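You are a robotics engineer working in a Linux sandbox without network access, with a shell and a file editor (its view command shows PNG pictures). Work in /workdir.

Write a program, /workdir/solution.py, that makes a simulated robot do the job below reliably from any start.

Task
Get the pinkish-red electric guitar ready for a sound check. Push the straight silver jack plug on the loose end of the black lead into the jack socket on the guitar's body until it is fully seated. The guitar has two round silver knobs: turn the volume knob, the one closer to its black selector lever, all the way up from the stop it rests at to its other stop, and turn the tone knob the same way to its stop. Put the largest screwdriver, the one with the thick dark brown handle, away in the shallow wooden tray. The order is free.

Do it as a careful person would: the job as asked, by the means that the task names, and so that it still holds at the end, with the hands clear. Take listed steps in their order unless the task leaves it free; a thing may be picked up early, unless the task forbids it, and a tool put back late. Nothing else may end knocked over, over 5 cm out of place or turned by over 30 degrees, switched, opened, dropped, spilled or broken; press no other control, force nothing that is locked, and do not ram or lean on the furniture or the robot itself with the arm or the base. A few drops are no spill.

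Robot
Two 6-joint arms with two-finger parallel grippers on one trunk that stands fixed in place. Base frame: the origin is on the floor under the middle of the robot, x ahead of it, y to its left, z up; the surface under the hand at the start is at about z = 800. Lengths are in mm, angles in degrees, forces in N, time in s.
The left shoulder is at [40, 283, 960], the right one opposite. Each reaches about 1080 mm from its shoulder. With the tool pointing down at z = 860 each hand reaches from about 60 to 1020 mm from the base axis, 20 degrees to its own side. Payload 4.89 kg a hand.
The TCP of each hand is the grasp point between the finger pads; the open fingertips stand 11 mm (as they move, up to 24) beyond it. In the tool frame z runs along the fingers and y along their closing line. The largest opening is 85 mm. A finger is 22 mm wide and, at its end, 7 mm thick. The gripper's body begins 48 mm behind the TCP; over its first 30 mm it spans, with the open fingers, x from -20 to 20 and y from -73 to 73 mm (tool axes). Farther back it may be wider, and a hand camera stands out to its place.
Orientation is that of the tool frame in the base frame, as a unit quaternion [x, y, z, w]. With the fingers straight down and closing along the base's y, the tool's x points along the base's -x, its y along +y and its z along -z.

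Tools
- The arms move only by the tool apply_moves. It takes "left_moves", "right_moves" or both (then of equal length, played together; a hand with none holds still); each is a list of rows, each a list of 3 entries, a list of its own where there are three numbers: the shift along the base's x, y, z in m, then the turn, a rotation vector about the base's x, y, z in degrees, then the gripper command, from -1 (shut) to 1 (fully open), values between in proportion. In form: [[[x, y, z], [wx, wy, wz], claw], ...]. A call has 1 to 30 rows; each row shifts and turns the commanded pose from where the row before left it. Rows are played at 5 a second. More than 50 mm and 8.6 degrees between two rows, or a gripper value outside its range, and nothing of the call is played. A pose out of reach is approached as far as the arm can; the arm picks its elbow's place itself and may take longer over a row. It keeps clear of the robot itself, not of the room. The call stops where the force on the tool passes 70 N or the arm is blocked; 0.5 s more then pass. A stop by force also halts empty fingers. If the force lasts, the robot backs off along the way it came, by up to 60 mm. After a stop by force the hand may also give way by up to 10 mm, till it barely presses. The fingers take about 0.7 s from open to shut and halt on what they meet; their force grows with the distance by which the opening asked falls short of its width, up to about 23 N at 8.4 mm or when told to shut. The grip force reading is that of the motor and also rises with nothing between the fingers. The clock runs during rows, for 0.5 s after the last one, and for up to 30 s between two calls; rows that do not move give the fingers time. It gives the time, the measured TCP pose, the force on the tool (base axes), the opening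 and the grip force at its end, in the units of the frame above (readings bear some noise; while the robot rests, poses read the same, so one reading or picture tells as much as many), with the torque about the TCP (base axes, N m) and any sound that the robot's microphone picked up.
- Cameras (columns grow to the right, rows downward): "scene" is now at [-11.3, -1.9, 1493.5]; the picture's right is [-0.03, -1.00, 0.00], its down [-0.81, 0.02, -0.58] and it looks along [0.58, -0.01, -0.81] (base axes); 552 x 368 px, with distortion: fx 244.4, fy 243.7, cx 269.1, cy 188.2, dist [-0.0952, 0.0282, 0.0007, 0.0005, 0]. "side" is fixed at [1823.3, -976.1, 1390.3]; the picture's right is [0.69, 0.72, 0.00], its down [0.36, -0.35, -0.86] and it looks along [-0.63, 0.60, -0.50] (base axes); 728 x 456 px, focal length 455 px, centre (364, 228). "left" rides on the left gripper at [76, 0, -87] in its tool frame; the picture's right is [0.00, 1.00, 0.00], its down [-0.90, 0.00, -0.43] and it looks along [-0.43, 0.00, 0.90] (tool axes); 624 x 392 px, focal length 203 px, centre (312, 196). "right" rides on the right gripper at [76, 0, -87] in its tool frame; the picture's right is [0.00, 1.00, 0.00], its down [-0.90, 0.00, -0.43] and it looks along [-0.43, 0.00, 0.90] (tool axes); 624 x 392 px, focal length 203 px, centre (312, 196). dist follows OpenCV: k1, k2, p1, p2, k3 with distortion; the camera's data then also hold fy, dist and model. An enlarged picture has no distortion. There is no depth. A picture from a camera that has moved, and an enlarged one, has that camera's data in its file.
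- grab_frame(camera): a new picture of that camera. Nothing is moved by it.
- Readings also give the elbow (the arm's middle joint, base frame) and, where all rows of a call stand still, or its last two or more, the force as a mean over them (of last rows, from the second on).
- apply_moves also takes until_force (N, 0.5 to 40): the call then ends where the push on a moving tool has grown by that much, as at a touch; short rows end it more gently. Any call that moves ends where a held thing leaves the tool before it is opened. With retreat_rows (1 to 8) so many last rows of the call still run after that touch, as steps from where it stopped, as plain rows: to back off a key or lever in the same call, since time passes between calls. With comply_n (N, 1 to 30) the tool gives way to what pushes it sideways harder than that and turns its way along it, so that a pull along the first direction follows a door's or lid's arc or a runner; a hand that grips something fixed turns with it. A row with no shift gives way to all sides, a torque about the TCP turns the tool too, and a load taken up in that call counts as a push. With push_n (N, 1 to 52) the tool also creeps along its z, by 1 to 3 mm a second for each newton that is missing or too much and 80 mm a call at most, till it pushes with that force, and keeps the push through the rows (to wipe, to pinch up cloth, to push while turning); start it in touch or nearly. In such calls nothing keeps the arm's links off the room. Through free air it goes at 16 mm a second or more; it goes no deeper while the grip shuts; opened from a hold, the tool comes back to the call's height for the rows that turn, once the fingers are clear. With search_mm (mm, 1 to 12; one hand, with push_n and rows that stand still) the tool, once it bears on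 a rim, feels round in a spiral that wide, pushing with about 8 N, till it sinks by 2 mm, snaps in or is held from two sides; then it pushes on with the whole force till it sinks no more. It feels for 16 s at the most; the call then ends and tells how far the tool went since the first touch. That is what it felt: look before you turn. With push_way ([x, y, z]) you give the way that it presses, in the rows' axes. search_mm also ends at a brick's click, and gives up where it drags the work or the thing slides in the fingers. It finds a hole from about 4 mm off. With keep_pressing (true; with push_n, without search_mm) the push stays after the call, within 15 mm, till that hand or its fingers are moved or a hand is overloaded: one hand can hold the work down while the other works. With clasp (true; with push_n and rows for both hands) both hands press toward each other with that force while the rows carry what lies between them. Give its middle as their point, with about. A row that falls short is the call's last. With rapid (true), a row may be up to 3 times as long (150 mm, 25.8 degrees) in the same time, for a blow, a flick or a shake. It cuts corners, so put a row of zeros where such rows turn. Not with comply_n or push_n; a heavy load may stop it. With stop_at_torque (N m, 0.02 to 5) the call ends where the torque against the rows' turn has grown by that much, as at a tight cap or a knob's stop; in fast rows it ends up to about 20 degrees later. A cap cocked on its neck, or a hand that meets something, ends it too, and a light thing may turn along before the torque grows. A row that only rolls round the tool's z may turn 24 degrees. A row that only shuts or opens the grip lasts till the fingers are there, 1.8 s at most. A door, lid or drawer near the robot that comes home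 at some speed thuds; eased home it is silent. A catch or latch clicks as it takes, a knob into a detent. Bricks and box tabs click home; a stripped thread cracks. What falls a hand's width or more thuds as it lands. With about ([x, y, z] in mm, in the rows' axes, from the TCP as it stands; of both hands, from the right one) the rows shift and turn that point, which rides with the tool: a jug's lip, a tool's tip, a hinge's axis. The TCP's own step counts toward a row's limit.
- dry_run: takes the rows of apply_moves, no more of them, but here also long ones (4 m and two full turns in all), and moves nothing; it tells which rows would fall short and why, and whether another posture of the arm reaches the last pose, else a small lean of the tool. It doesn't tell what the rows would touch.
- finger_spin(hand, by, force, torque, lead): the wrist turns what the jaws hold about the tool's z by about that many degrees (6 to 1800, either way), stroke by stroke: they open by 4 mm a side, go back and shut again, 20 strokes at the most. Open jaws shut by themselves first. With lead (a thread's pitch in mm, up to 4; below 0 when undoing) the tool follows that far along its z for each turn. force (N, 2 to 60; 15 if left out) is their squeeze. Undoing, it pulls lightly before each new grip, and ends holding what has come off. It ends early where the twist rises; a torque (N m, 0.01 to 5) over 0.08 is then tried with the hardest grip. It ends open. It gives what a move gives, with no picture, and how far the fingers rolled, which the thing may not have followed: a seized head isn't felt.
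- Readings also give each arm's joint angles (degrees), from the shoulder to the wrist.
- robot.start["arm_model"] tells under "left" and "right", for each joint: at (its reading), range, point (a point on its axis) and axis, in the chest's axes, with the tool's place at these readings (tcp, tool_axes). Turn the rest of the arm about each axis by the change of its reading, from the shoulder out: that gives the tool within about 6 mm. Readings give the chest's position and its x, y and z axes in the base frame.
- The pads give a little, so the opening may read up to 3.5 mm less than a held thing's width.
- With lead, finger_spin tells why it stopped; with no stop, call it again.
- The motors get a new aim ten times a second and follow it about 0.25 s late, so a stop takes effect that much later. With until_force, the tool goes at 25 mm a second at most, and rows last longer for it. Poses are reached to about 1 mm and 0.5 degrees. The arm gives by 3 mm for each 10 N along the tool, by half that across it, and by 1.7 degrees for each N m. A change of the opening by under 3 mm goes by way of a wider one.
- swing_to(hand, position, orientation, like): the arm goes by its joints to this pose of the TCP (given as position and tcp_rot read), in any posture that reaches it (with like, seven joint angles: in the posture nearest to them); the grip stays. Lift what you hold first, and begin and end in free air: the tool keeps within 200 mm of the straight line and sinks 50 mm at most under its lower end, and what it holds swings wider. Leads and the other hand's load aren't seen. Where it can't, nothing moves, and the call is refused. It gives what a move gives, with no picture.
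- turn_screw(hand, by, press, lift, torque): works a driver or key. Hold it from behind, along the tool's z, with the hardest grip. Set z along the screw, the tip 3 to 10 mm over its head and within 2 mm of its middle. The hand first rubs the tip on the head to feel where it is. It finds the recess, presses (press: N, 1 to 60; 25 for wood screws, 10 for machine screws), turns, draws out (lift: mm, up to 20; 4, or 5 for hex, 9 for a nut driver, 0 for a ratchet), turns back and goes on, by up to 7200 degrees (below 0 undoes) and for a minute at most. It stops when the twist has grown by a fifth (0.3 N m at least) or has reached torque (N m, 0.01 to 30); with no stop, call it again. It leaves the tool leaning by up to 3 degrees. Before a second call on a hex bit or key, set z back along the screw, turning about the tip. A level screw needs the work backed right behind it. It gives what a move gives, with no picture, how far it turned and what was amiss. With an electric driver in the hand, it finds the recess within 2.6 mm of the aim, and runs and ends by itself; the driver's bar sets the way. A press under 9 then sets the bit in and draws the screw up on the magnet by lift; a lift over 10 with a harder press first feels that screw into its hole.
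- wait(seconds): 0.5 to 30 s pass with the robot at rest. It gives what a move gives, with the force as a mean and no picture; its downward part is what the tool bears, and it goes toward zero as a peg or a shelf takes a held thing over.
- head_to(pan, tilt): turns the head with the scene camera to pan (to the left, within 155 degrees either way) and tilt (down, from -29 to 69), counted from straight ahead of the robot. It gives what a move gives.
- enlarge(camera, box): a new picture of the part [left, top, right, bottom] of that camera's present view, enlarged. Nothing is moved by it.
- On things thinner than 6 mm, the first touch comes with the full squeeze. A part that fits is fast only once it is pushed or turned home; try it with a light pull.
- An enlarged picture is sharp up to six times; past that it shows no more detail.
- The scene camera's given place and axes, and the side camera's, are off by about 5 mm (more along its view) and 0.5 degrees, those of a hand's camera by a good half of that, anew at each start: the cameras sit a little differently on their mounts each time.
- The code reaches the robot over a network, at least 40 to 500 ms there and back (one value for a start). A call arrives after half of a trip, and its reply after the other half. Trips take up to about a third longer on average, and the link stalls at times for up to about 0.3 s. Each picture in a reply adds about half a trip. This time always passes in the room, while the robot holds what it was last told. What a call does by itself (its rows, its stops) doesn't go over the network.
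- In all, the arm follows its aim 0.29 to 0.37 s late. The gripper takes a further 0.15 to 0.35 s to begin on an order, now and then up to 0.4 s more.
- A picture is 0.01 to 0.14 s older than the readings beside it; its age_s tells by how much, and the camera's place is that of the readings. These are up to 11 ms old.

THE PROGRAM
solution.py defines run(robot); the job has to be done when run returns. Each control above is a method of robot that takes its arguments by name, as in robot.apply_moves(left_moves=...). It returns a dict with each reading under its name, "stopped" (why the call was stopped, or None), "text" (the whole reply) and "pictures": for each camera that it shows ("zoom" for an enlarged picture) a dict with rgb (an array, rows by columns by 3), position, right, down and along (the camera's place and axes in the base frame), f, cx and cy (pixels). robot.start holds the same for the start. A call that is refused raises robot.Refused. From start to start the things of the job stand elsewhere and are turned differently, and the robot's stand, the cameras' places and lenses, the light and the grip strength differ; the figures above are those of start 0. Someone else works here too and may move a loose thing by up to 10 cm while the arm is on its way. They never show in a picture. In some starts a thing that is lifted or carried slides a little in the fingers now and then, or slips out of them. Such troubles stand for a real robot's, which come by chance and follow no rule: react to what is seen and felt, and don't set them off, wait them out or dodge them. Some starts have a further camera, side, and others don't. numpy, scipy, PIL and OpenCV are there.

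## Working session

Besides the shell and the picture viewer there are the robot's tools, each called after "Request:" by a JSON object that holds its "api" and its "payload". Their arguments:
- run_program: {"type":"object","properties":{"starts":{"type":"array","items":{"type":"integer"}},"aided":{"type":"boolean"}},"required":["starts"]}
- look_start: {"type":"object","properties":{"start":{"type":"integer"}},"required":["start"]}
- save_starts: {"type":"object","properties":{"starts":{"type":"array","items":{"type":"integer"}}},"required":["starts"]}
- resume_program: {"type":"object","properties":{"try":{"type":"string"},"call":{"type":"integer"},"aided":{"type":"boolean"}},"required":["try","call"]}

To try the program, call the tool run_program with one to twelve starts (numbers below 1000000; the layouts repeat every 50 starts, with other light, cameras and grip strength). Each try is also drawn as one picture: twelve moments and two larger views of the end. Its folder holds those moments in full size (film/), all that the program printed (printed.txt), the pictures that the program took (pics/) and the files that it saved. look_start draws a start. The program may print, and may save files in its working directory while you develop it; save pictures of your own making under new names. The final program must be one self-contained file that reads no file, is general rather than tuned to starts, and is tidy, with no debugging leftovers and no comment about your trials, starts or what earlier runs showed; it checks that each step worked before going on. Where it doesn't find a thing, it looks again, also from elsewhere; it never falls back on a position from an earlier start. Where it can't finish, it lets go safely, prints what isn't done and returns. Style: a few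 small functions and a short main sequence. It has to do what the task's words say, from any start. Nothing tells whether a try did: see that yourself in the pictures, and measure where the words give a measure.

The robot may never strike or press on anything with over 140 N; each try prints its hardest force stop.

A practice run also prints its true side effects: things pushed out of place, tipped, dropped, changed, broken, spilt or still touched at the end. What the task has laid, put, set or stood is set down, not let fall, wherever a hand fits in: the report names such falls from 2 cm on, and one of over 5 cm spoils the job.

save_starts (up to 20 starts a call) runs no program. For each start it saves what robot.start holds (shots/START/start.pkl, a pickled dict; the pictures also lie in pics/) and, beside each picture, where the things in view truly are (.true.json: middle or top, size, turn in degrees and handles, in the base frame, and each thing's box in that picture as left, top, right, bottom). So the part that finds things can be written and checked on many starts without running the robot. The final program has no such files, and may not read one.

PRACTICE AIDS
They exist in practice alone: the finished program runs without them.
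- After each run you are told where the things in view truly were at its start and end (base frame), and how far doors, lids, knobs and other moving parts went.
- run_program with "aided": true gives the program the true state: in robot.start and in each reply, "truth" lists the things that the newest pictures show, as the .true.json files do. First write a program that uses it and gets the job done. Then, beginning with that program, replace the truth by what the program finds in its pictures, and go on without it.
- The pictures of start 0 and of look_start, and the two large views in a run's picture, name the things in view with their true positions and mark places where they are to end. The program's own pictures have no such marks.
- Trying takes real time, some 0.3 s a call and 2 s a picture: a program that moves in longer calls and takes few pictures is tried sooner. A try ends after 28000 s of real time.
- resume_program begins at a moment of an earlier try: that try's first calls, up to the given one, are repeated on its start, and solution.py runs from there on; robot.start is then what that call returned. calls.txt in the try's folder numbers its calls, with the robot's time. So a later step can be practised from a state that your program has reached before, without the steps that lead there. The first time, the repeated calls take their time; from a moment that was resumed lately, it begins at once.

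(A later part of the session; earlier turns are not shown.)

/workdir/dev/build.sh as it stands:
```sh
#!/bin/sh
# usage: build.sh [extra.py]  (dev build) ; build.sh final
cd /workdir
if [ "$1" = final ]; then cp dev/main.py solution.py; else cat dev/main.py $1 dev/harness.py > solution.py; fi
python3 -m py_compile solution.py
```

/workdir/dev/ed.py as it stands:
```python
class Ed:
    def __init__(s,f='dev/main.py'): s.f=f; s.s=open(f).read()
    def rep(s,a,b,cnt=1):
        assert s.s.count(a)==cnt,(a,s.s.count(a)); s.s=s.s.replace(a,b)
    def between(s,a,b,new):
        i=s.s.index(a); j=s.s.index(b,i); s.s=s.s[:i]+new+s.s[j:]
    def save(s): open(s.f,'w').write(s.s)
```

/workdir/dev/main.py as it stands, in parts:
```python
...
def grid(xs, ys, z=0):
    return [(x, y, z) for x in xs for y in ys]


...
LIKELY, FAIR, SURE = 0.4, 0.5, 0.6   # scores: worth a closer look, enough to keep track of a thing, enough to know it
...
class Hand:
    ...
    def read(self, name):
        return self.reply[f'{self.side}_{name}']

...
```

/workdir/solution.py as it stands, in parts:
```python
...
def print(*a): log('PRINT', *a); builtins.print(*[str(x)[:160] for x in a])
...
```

```bash
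cd /workdir; for s in 81 82 83 84 73 74 57 75; do f=runs/021_start$s/log.txt; echo "== $s"; grep "MEASURE the [jk]" $f | cut -c12-100 | sed 's/ sd:.*//' | tr '\n' ';'; echo; grep "search [a-z ]* \(120\|45\|12\) " $f | awk '{for(i=1;i<=NF;i++) if($i ~ /^(120|45|12)$/){printf "%s%s:%s ", substr($2,1,1),$i,substr($(i+1),1,4); break}}'; echo; grep "pointer" $f | awk '{printf "%s ",$2}'; echo; grep "probe\|push_home" $f | awk '{print $3,$5,$6,$8, ($0~/snap/?"SNAP":"")}' | sed 's/<[a-z_<>]*//' | tr '\n' ';' | cut -c1-700; echo; done
```

```text
== 81
the knobs and the socket [720.3, -82.7, 859.0, 331.1]  plug:[602,-400,806]/-90/90;the jack plug [609.4, -399.7, 806.5, 179.4]  plug:[602,-400,806]/-90/90;the knobs and the socket [720.1, -82.8, 859.0, 330.9]  plug:[602,-400,806]/-90/90;
l120:0.90 l45:0.94 l45:0.88 l12:0.81 t120:0.84 t120:0.83 l120:0.89 t120:0.89 k120:0.69 k45:0.96 k45:0.87 k45:0.87 k45:0.87 k45:0.88 k45:0.87 k45:0.88 k45:0.87 k45:0.89 k45:0.87 k45:0.88 k45:0.88 k45:0.87 j120:0.75 j45:0.86 j45:0.86 k120:0.68 k45:0.97 k45:0.88 j12:0.88 
92.0 92.0 288.0 150.0 152.0 302.0 146.0 146.0 180.0 152.0 150.0 
move [680.7,-69.3,913.0] F[0.5,-0.5,0.0] w13.0/27.6 ;move [677.5,-69.7,914.0] F[0.0,-0.2,-0.7] w13.0/26.4 ;probe [677.2,-71.0,892.4] F[1.1,-1.4,-0.5] w13.0/27.1 ;probe [677.7,-71.0,886.2] F[0.5,-0.6,0.2] w13.0/26.5 ;grip [677.7,-71.0,886.3] F[0.7,0.2,0.2] w20.8/0.1 ;move [685.6,-69.9,925.3] F[0.1,-0.1,0.8] w20.8/0.0 ;grip [686.5,-69.6,925.3] F[0.4,0.5,0.4] w9.3/27.0 ;lower [685.2,-70.1,904.1] F[-0.9,-1.2,0.3] w10.5/26.8 SNAP;

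== 82
the knobs and the socket [769.8, 17.4, 859.0, 331.1]  plug:[652,-300,806]/-90/90;the jack plug [657.8, -300.6, 806.5, 179.3]  plug:[652,-300,806]/-90/90;the knobs and the socket [768.9, 16.6, 859.0, 330.7]  plug:[652,-300,806]/-90/90;
l120:0.93 l45:0.95 l45:0.87 l12:0.86 t120:0.84 t120:0.84 l120:0.92 t120:0.90 k120:0.78 k45:1.01 k45:0.94 k45:0.94 k45:0.94 k45:0.93 k45:0.94 k45:0.93 k45:0.94 k45:0.94 k45:0.95 k45:0.94 k45:0.93 j120:0.86 j45:0.93 j45:0.91 k120:0.75 k45:1.01 k45:0.94 j12:0.92 
88.0 90.0 290.0 148.0 148.0 300.0 146.0 146.0 150.0 150.0 
move [726.6,28.5,916.0] F[-0.4,0.0,-1.1] w12.9/39.8 ;move [727.7,29.4,914.0] F[-0.7,-1.0,-0.7] w12.9/39.4 ;probe [727.5,30.0,890.5] F[0.5,-0.1,1.5] w12.9/39.9 ;probe [726.6,29.7,883.8] F[0.6,-1.1,0.9] w12.9/39.7 ;grip [726.6,29.7,883.8] F[0.0,-0.1,0.2] w21.7/0.0 ;move [734.5,28.9,924.5] F[-0.2,-0.5,0.1] w21.7/0.1 ;grip [734.5,29.0,924.7] F[0.0,0.0,0.0] w8.7/39.8 ;lower [734.1,30.1,910.4] F[-0.9,-1.1,1.8] w9.3/39.9 SNAP;

== 83
the knobs and the socket [719.5, -32.4, 859.0, 330.9]  plug:[602,-350,806]/-90/90;the jack plug [608.4, -349.3, 806.5, 179.8]  plug:[602,-350,806]/-90/90;the knobs and the socket [719.4, -32.6, 859.0, 331.0]  plug:[602,-350,806]/-90/90;
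l120:0.95 l45:0.95 l45:0.83 l12:0.83 t120:0.83 t120:0.81 l120:0.90 t120:0.91 k120:0.73 k45:1.02 k45:0.92 k45:0.93 k45:0.93 k45:0.92 k45:0.92 k45:0.91 k45:0.92 k45:0.92 k45:0.93 k45:0.92 k45:0.92 j120:0.82 j45:0.90 j45:0.89 k120:0.73 k45:1.03 k45:0.93 j12:0.94 
92.0 92.0 290.0 152.0 154.0 298.0 148.0 148.0 154.0 150.0 
move [676.5,-20.0,914.8] F[-0.7,-0.6,-0.9] w12.9/41.8 ;probe [676.7,-20.9,890.2] F[1.1,-0.5,1.4] w12.9/41.4 ;probe [677.2,-20.8,884.0] F[-0.1,-0.5,-0.2] w12.9/41.4 ;grip [677.2,-20.8,884.1] F[0.4,0.0,-1.1] w21.8/0.2 ;move [685.4,-20.6,923.5] F[0.2,1.1,-0.3] w21.8/0.1 ;grip [685.2,-20.5,923.6] F[1.0,-0.5,0.7] w9.2/41.6 ;lower [684.4,-20.2,909.5] F[-0.2,-0.1,1.0] w9.2/42.0 SNAP;

== 84
the knobs and the socket [669.3, -33.6, 859.0, 330.9]  plug:[552,-350,806]/-90/90;the jack plug [558.4, -350.4, 806.5, 179.5]  plug:[552,-350,806]/-90/90;the knobs and the socket [668.8, -34.2, 859.0, 330.9]  plug:[552,-350,806]/-90/90;
l120:0.92 l45:0.93 l45:0.89 l12:0.86 t120:0.83 t120:0.84 l120:0.83 t120:0.94 k120:0.69 k45:0.98 k45:0.86 k45:0.87 k45:0.87 k45:0.87 k45:0.86 k45:0.86 k45:0.86 k45:0.87 k45:0.87 k45:0.86 k45:0.87 j120:0.80 j45:0.87 j45:0.86 k120:0.71 k45:0.99 k45:0.87 j12:0.89 
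90.0 92.0 288.0 148.0 148.0 304.0 146.0 146.0 148.0 148.0 
move [626.9,-21.9,914.4] F[-0.3,1.0,-0.5] w12.6/28.4 ;probe [627.6,-21.5,889.6] F[-0.2,0.5,-3.9] w12.6/28.5 ;probe [626.7,-21.7,884.2] F[-0.9,0.0,-1.9] w12.6/28.8 ;grip [627.0,-21.7,885.2] F[-0.6,-0.3,0.1] w20.7/0.0 ;move [634.2,-21.7,923.8] F[-0.4,-0.3,-1.1] w20.7/0.1 ;grip [634.2,-21.7,923.9] F[-0.2,-0.3,-0.6] w9.2/28.6 ;lower [633.9,-21.4,904.5] F[-1.0,-0.9,0.6] w9.9/28.8 SNAP;

== 73
the knobs and the socket [770.3, -83.3, 859.0, 331.3]  plug:[652,-400,806]/-90/90;the jack plug [659.0, -400.1, 806.5, 179.8]  plug:[652,-400,806]/-90/90;the knobs and the socket [769.8, -83.7, 859.0, 331.2]  plug:[652,-400,806]/-90/90;
l120:0.90 l45:0.93 l45:0.86 l12:0.82 t120:0.88 t120:0.88 l120:0.92 t120:0.94 k120:0.71 k45:0.97 k45:0.91 k45:0.92 k45:0.90 k45:0.91 k45:0.91 k45:0.91 k45:0.90 k45:0.91 k45:0.91 k45:0.91 k45:0.91 j120:0.83 j45:0.91 j45:0.87 k120:0.72 k45:0.99 k45:0.91 j12:0.91 
90.0 88.0 288.0 148.0 148.0 302.0 144.0 144.0 148.0 148.0 
move [728.0,-71.8,913.9] F[-0.6,-0.5,-1.0] w12.8/40.9 ;probe [727.7,-71.8,890.7] F[-0.2,-0.1,-0.1] w12.8/41.3 ;probe [727.3,-71.1,884.6] F[-1.2,0.0,-0.2] w12.8/41.1 ;grip [727.4,-71.1,884.6] F[0.3,0.0,0.4] w21.9/0.0 ;move [735.5,-71.5,924.3] F[0.8,0.0,-0.9] w21.9/0.0 ;grip [735.5,-71.6,924.3] F[-0.4,0.0,0.4] w9.0/40.9 ;lower [734.6,-71.4,910.2] F[-1.1,0.1,1.8] w9.0/40.8 SNAP;

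== 74
the knobs and the socket [719.7, 15.9, 859.0, 331.1]  plug:[602,-300,806]/-90/90;the jack plug [608.5, -299.0, 806.5, 179.2]  plug:[602,-300,806]/-90/90;the knobs and the socket [720.2, 17.6, 859.0, 330.7]  plug:[602,-300,806]/-90/90;
l120:0.91 l45:0.94 l45:0.82 l12:0.80 t120:0.88 t120:0.87 l120:0.91 t120:0.95 k120:0.71 k45:0.98 k45:0.92 k45:0.91 k45:0.92 k45:0.91 k45:0.91 k45:0.91 k45:0.91 k45:0.92 k45:0.92 k45:0.91 k45:0.91 j120:0.85 j45:0.94 j45:0.94 k120:0.77 k45:1.03 k45:0.94 j12:0.90 
92.0 94.0 288.0 152.0 154.0 298.0 148.0 152.0 154.0 154.0 
move [676.4,29.1,914.3] F[-0.4,-0.2,-0.1] w12.8/35.6 ;move [678.1,29.7,914.3] F[-0.3,-0.1,0.2] w12.8/35.2 ;probe [678.8,29.7,891.1] F[0.6,-0.3,0.0] w12.8/36.0 ;probe [677.9,29.6,884.6] F[-0.7,0.1,1.7] w12.8/35.7 ;grip [677.9,29.6,884.6] F[0.2,0.1,0.5] w20.3/0.3 ;move [685.9,29.8,924.9] F[1.0,-0.5,0.8] w20.3/0.0 ;grip [685.9,29.9,924.9] F[1.3,-0.7,0.0] w9.2/35.9 ;lower [685.5,30.1,909.9] F[-2.0,-0.4,1.4] w9.2/35.2 SNAP;

== 57
the knobs and the socket [670.3, -83.5, 859.0, 330.5]  plug:[552,-400,806]/-90/90;the jack plug [559.1, -400.4, 806.5, 178.6]  plug:[552,-400,806]/-90/90;the knobs and the socket [669.6, -84.1, 859.0, 330.4]  plug:[552,-400,806]/-90/90;
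l120:0.91 l45:0.94 l45:0.84 l12:0.82 t120:0.82 t120:0.77 l120:0.90 t120:0.92 k120:0.73 k45:0.98 k45:0.90 k45:0.91 k45:0.90 k45:0.89 k45:0.89 k45:0.89 k45:0.89 k45:0.90 k45:0.89 k45:0.89 k45:0.91 j120:0.91 j45:0.85 j45:0.93 k120:0.74 k45:0.99 k45:0.90 j12:0.90 
88.0 90.0 292.0 148.0 148.0 310.0 146.0 146.0 148.0 148.0 
move [628.3,-70.6,914.3] F[0.1,-0.2,-0.2] w12.9/39.2 ;probe [627.8,-70.7,891.6] F[0.1,-0.5,-2.0] w12.9/39.7 ;probe [627.5,-70.9,886.1] F[0.8,-0.2,0.4] w12.9/39.8 ;grip [627.5,-70.9,886.2] F[0.0,-0.6,0.4] w21.6/0.1 ;move [635.4,-71.7,923.7] F[0.0,0.5,-0.1] w21.6/0.1 ;grip [635.6,-71.6,924.3] F[0.3,-0.7,0.7] w9.4/40.0 ;lower [634.4,-71.1,910.1] F[0.2,1.0,1.6] w9.4/39.9 SNAP;

== 75
the knobs and the socket [719.4, -33.9, 859.0, 330.9]  plug:[602,-350,806]/-90/90;the jack plug [607.6, -350.6, 806.5, 179.7]  plug:[602,-350,806]/-90/90;the knobs and the socket [718.9, -34.4, 859.0, 330.9]  plug:[602,-350,806]/-90/90;
l120:0.93 l45:0.95 l45:0.86 l12:0.83 t120:0.85 t120:0.85 l120:0.88 t120:0.93 k120:0.75 k45:1.02 k45:0.96 k45:0.94 k45:0.94 k45:0.94 k45:0.94 k45:0.94 k45:0.94 k45:0.93 k45:0.93 k45:0.93 k45:0.94 j120:0.86 j45:0.93 j45:0.86 k120:0.75 k45:1.03 k45:0.94 j12:0.91 
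88.0 88.0 292.0 148.0 148.0 300.0 146.0 144.0 148.0 148.0 
move [676.7,-21.7,914.6] F[0.8,-0.9,0.0] w13.0/26.0 ;probe [677.2,-21.5,889.2] F[-0.4,0.9,-1.7] w13.0/26.4 ;probe [677.0,-22.1,884.4] F[-0.4,0.0,0.3] w13.0/26.0 ;grip [677.0,-22.1,884.4] F[-0.3,0.6,0.1] w20.9/0.2 ;move [685.8,-22.7,923.9] F[0.5,-0.2,-0.3] w20.9/0.0 ;grip [685.7,-22.8,923.6] F[-0.9,0.8,0.7] w9.2/25.8 ;lower [683.9,-21.5,904.0] F[-0.7,0.2,1.2] w10.6/25.7 SNAP;
```

```bash
cd /workdir; for k in "knobs an 120" "jack plu 120" "large sc 120" "tray 120"; do echo "$k:" $(for f in runs/01[456]_*/log.txt runs/021_*/log.txt; do grep "search $k" $f | head -1 | sed "s/.*$k //" | cut -c1-4; done | sort -n | tr '\n' ' '); done; for k in "knobs an 260" "jack plu 260" "large sc 260" "tray 260"; do echo "$k:" $(for f in runs/01[456]_*/log.txt runs/021_*/log.txt; do grep "search $k" $f | sed "s/.*$k //" | cut -c1-4 | sort -n | tail -1; done | sort -n | tr '\n' ' '); done
```

```text
knobs an 120: 0.68 0.68 0.69 0.69 0.70 0.70 0.70 0.70 0.71 0.71 0.71 0.72 0.73 0.73 0.73 0.74 0.75 0.75 0.77 0.77 0.78 0.78 0.78 0.78 0.78 0.79 0.79 0.80
jack plu 120: 0.73 0.73 0.75 0.75 0.75 0.75 0.78 0.79 0.79 0.80 0.80 0.80 0.81 0.82 0.82 0.82 0.82 0.82 0.83 0.84 0.84 0.84 0.84 0.85 0.85 0.86 0.86 0.91
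large sc 120: 0.84 0.89 0.89 0.90 0.90 0.90 0.91 0.91 0.91 0.91 0.91 0.91 0.92 0.92 0.92 0.92 0.93 0.93 0.93 0.93 0.93 0.93 0.93 0.93 0.93 0.94 0.95 0.95
tray 120: 0.57 0.61 0.64 0.64 0.66 0.68 0.72 0.72 0.73 0.73 0.73 0.74 0.76 0.77 0.78 0.80 0.82 0.83 0.83 0.84 0.84 0.85 0.85 0.88 0.88 0.88 0.88 0.88
knobs an 260: 0.66 0.66 0.66 0.67 0.67 0.68 0.69 0.70 0.70 0.70 0.70 0.71 0.71 0.71 0.71 0.71 0.71 0.72 0.72 0.72 0.72 0.74 0.74 0.75 0.75 0.75 0.76 0.79
jack plu 260: 0.69 0.74 0.74 0.75 0.76 0.76 0.78 0.78 0.79 0.79 0.79 0.80 0.80 0.81 0.82 0.82 0.82 0.82 0.83 0.84 0.84 0.85 0.87 0.87 0.87 0.88 0.88 0.89
large sc 260: 0.75 0.76 0.76 0.77 0.78 0.80 0.80 0.80 0.80 0.80 0.80 0.80 0.80 0.80 0.81 0.81 0.81 0.82 0.82 0.82 0.82 0.83 0.83 0.83 0.84 0.84 0.84 0.94
tray 260: 0.72 0.78 0.79 0.80 0.80 0.80 0.80 0.81 0.82 0.83 0.86 0.88 0.89 0.89 0.89 0.90 0.90 0.91 0.91 0.91 0.92 0.92 0.92 0.93 0.94 0.96 0.96 0.96
```

```bash
cd /workdir; cat > /tmp/e.py <<'E'
import sys; sys.path.insert(0,'dev')
from ed import Ed
e=Ed()
e.rep("""# height: of the origin as the thing lies. core: the colour there. step, sweep: the search grid.
Shape = namedtuple('Shape', 'name height core step sweep parts')
""","""# height: of the origin as the thing lies. core: the colour there. step, sweep: the search grid.
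# sure: the score that tells the thing from all others.
Shape = namedtuple('Shape', 'name height core step sweep sure parts')
""")
e.rep("LIKELY, FAIR, SURE = 0.4, 0.5, 0.6   # scores: worth a closer look, enough to keep track of a thing, enough to know it\n",
      "LIKELY, FAIR = 0.4, 0.5   # scores: worth a closer look, and enough to keep track of a known thing\n")
e.rep("'brown', 5, 360, [","'brown', 5, 360, 0.62, [")
e.rep("BENCH + 6.5, 'silver', 3, 360, [","BENCH + 6.5, 'silver', 3, 360, 0.6, [")
e.rep("BENCH + 59, 'silver', 3, 360, [","BENCH + 59, 'silver', 3, 360, 0.55, [")
e.rep("'seen', 12, 180, [","'seen', 12, 180, 0.6, [")
e.rep("if match.score > SURE:","if match.score > shape.sure:")
e.rep("least=SURE","least=shape.sure")
e.save()
E
python3 /tmp/e.py; grep -n SURE dev/main.py; dev/build.sh final; sed -n 1,345p solution.py | grep -n "" | sed -n 50,100p; python3 - <<'E'
import ast,re
s=open('/workdir/solution.py').read(); t=ast.parse(s)
names=[n.name for n in ast.walk(t) if isinstance(n,(ast.FunctionDef,ast.ClassDef))]+[x.id for n in t.body if isinstance(n,ast.Assign) for tg in n.targets for x in ast.walk(tg) if isinstance(x,ast.Name)]
print([n for n in names if len(re.findall(r'\b'+n+r'\b',s))<2], len(s.splitlines()))
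E
```

```text
50:    return list(np.add(centre, radius * np.stack([np.cos(turn), np.sin(turn), 0 * turn], -1)))
51:
52:
53:def tray_wall(z):
54:    return grid(np.linspace(-123, 123, 12), (-93, 93), z) + grid((-133, 133), np.linspace(-83, 83, 9), z)
55:
56:
57:# ---------------------------------------------------------------- what the things look like
58:
59:# parts: (colour, weight, points) where a colour should (+) or should not (-) show.
60:# height: of the origin as the thing lies. core: the colour there. step, sweep: the search grid.
61:# sure: the score that tells the thing from all others.
62:Shape = namedtuple('Shape', 'name height core step sweep sure parts')
63:Match = namedtuple('Match', 'score pose')
64:LIKELY, FAIR = 0.4, 0.5   # scores: worth a closer look, and enough to keep track of a known thing
65:
66:BUTT, MIDDLE, BLADE = (-70, 0, 0), (42, 0, 0), (155, 0, 0)
67:SCREWDRIVER = Shape('the large screwdriver', BENCH + 17, 'brown', 5, 360, 0.62, [
68:    ('brown', 0.45, grid(range(-62, 20, 10), range(-9, 10, 3)) + grid((28, 36, 42), (-5, 0, 5))),
69:    ('brown', 0.3, grid((-68, -66, 44, 46), (-4, 0, 4))),
70:    ('brown', -0.3, grid((-72, -70, 48, 50), (-4, 0, 4))),
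71:    ('brown', -0.5, grid(range(-70, 80, 15), (-26, 26)) + grid((-90, 65, 80), (-12, 12))),
72:    ('silver', 0.3, grid((49, 53), (-6, 0, 6)) + grid(range(62, 130, 8), (-1, 1))),
73:    ('silver', -0.3, grid(range(64, 130, 8), (-4.5, 4.5)))])
74:
75:TIP_LENGTH = 50
76:PLUG = Shape('the jack plug', BENCH + 6.5, 'silver', 3, 360, 0.6, [
77:    ('silver', 0.3, grid(range(-15, 16, 6), (-3.5, 0, 3.5))),
78:    ('silver', 0.2, grid(range(21, 48, 3), (-1, 1))),
79:    ('black', 0.3, grid((-38, -34, -30, -26, -22), (-1.5, 1.5))),
80:    ('silver', 0.2, grid((-18.3, -17), (-3, 3)) + grid((46.5, 48), (-0.5, 0.5))),
81:    ('silver', -0.2, grid((-21, -19.7), (-3, 3)) + grid((49.5, 51), (-0.5, 0.5))),
82:    ('grey', -0.7, grid(range(-34, 20, 6), (-8, 8)) + grid(range(24, 62, 6), (-6, 6)) + grid((56, 62), (-2, 2)))])
83:
84:# Socket, tone knob, volume knob and selector lever stand in a row, in that order.
85:TONE, VOLUME, SOCKET = (0, 0, 0), (32.2, 0, 0), (-28, -1.2, -11)
86:CONTROLS = Shape('the knobs and the socket', BENCH + 59, 'silver', 3, 360, 0.55, [
87:    ('silver', 0.35, ring(TONE, 5) + ring(VOLUME, 5)),
88:    ('silver', -0.35, ring(TONE, 12) + ring(VOLUME, 12)),
89:    ('light', 0.3, ring(TONE, 9, 24) + ring(VOLUME, 9, 24)),
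90:    ('light', -0.3, ring(TONE, 10, 24) + ring(VOLUME, 10, 24)),
91:    ('silver', 0.3, ring(SOCKET, 3.9) + ring(SOCKET, 5.5)),
92:    ('silver', -0.3, ring(SOCKET, 2.6) + ring(SOCKET, 7.2)),
93:    ('pink', 0.15, grid(range(0, 70, 15), (-38, 38), -14))])
94:
95:TRAY = Shape('the tray', BENCH, 'seen', 12, 180, 0.6, [
96:    ('wood', 1.0, tray_wall(9) + tray_wall(22) + tray_wall(33)),
97:    ('wood', -0.5, tray_wall(-8) + tray_wall(48)),
98:    ('wood', -0.5, grid(range(-80, 81, 40), (-40, 0, 40), 4))])
99:
100:
['run'] 684
```

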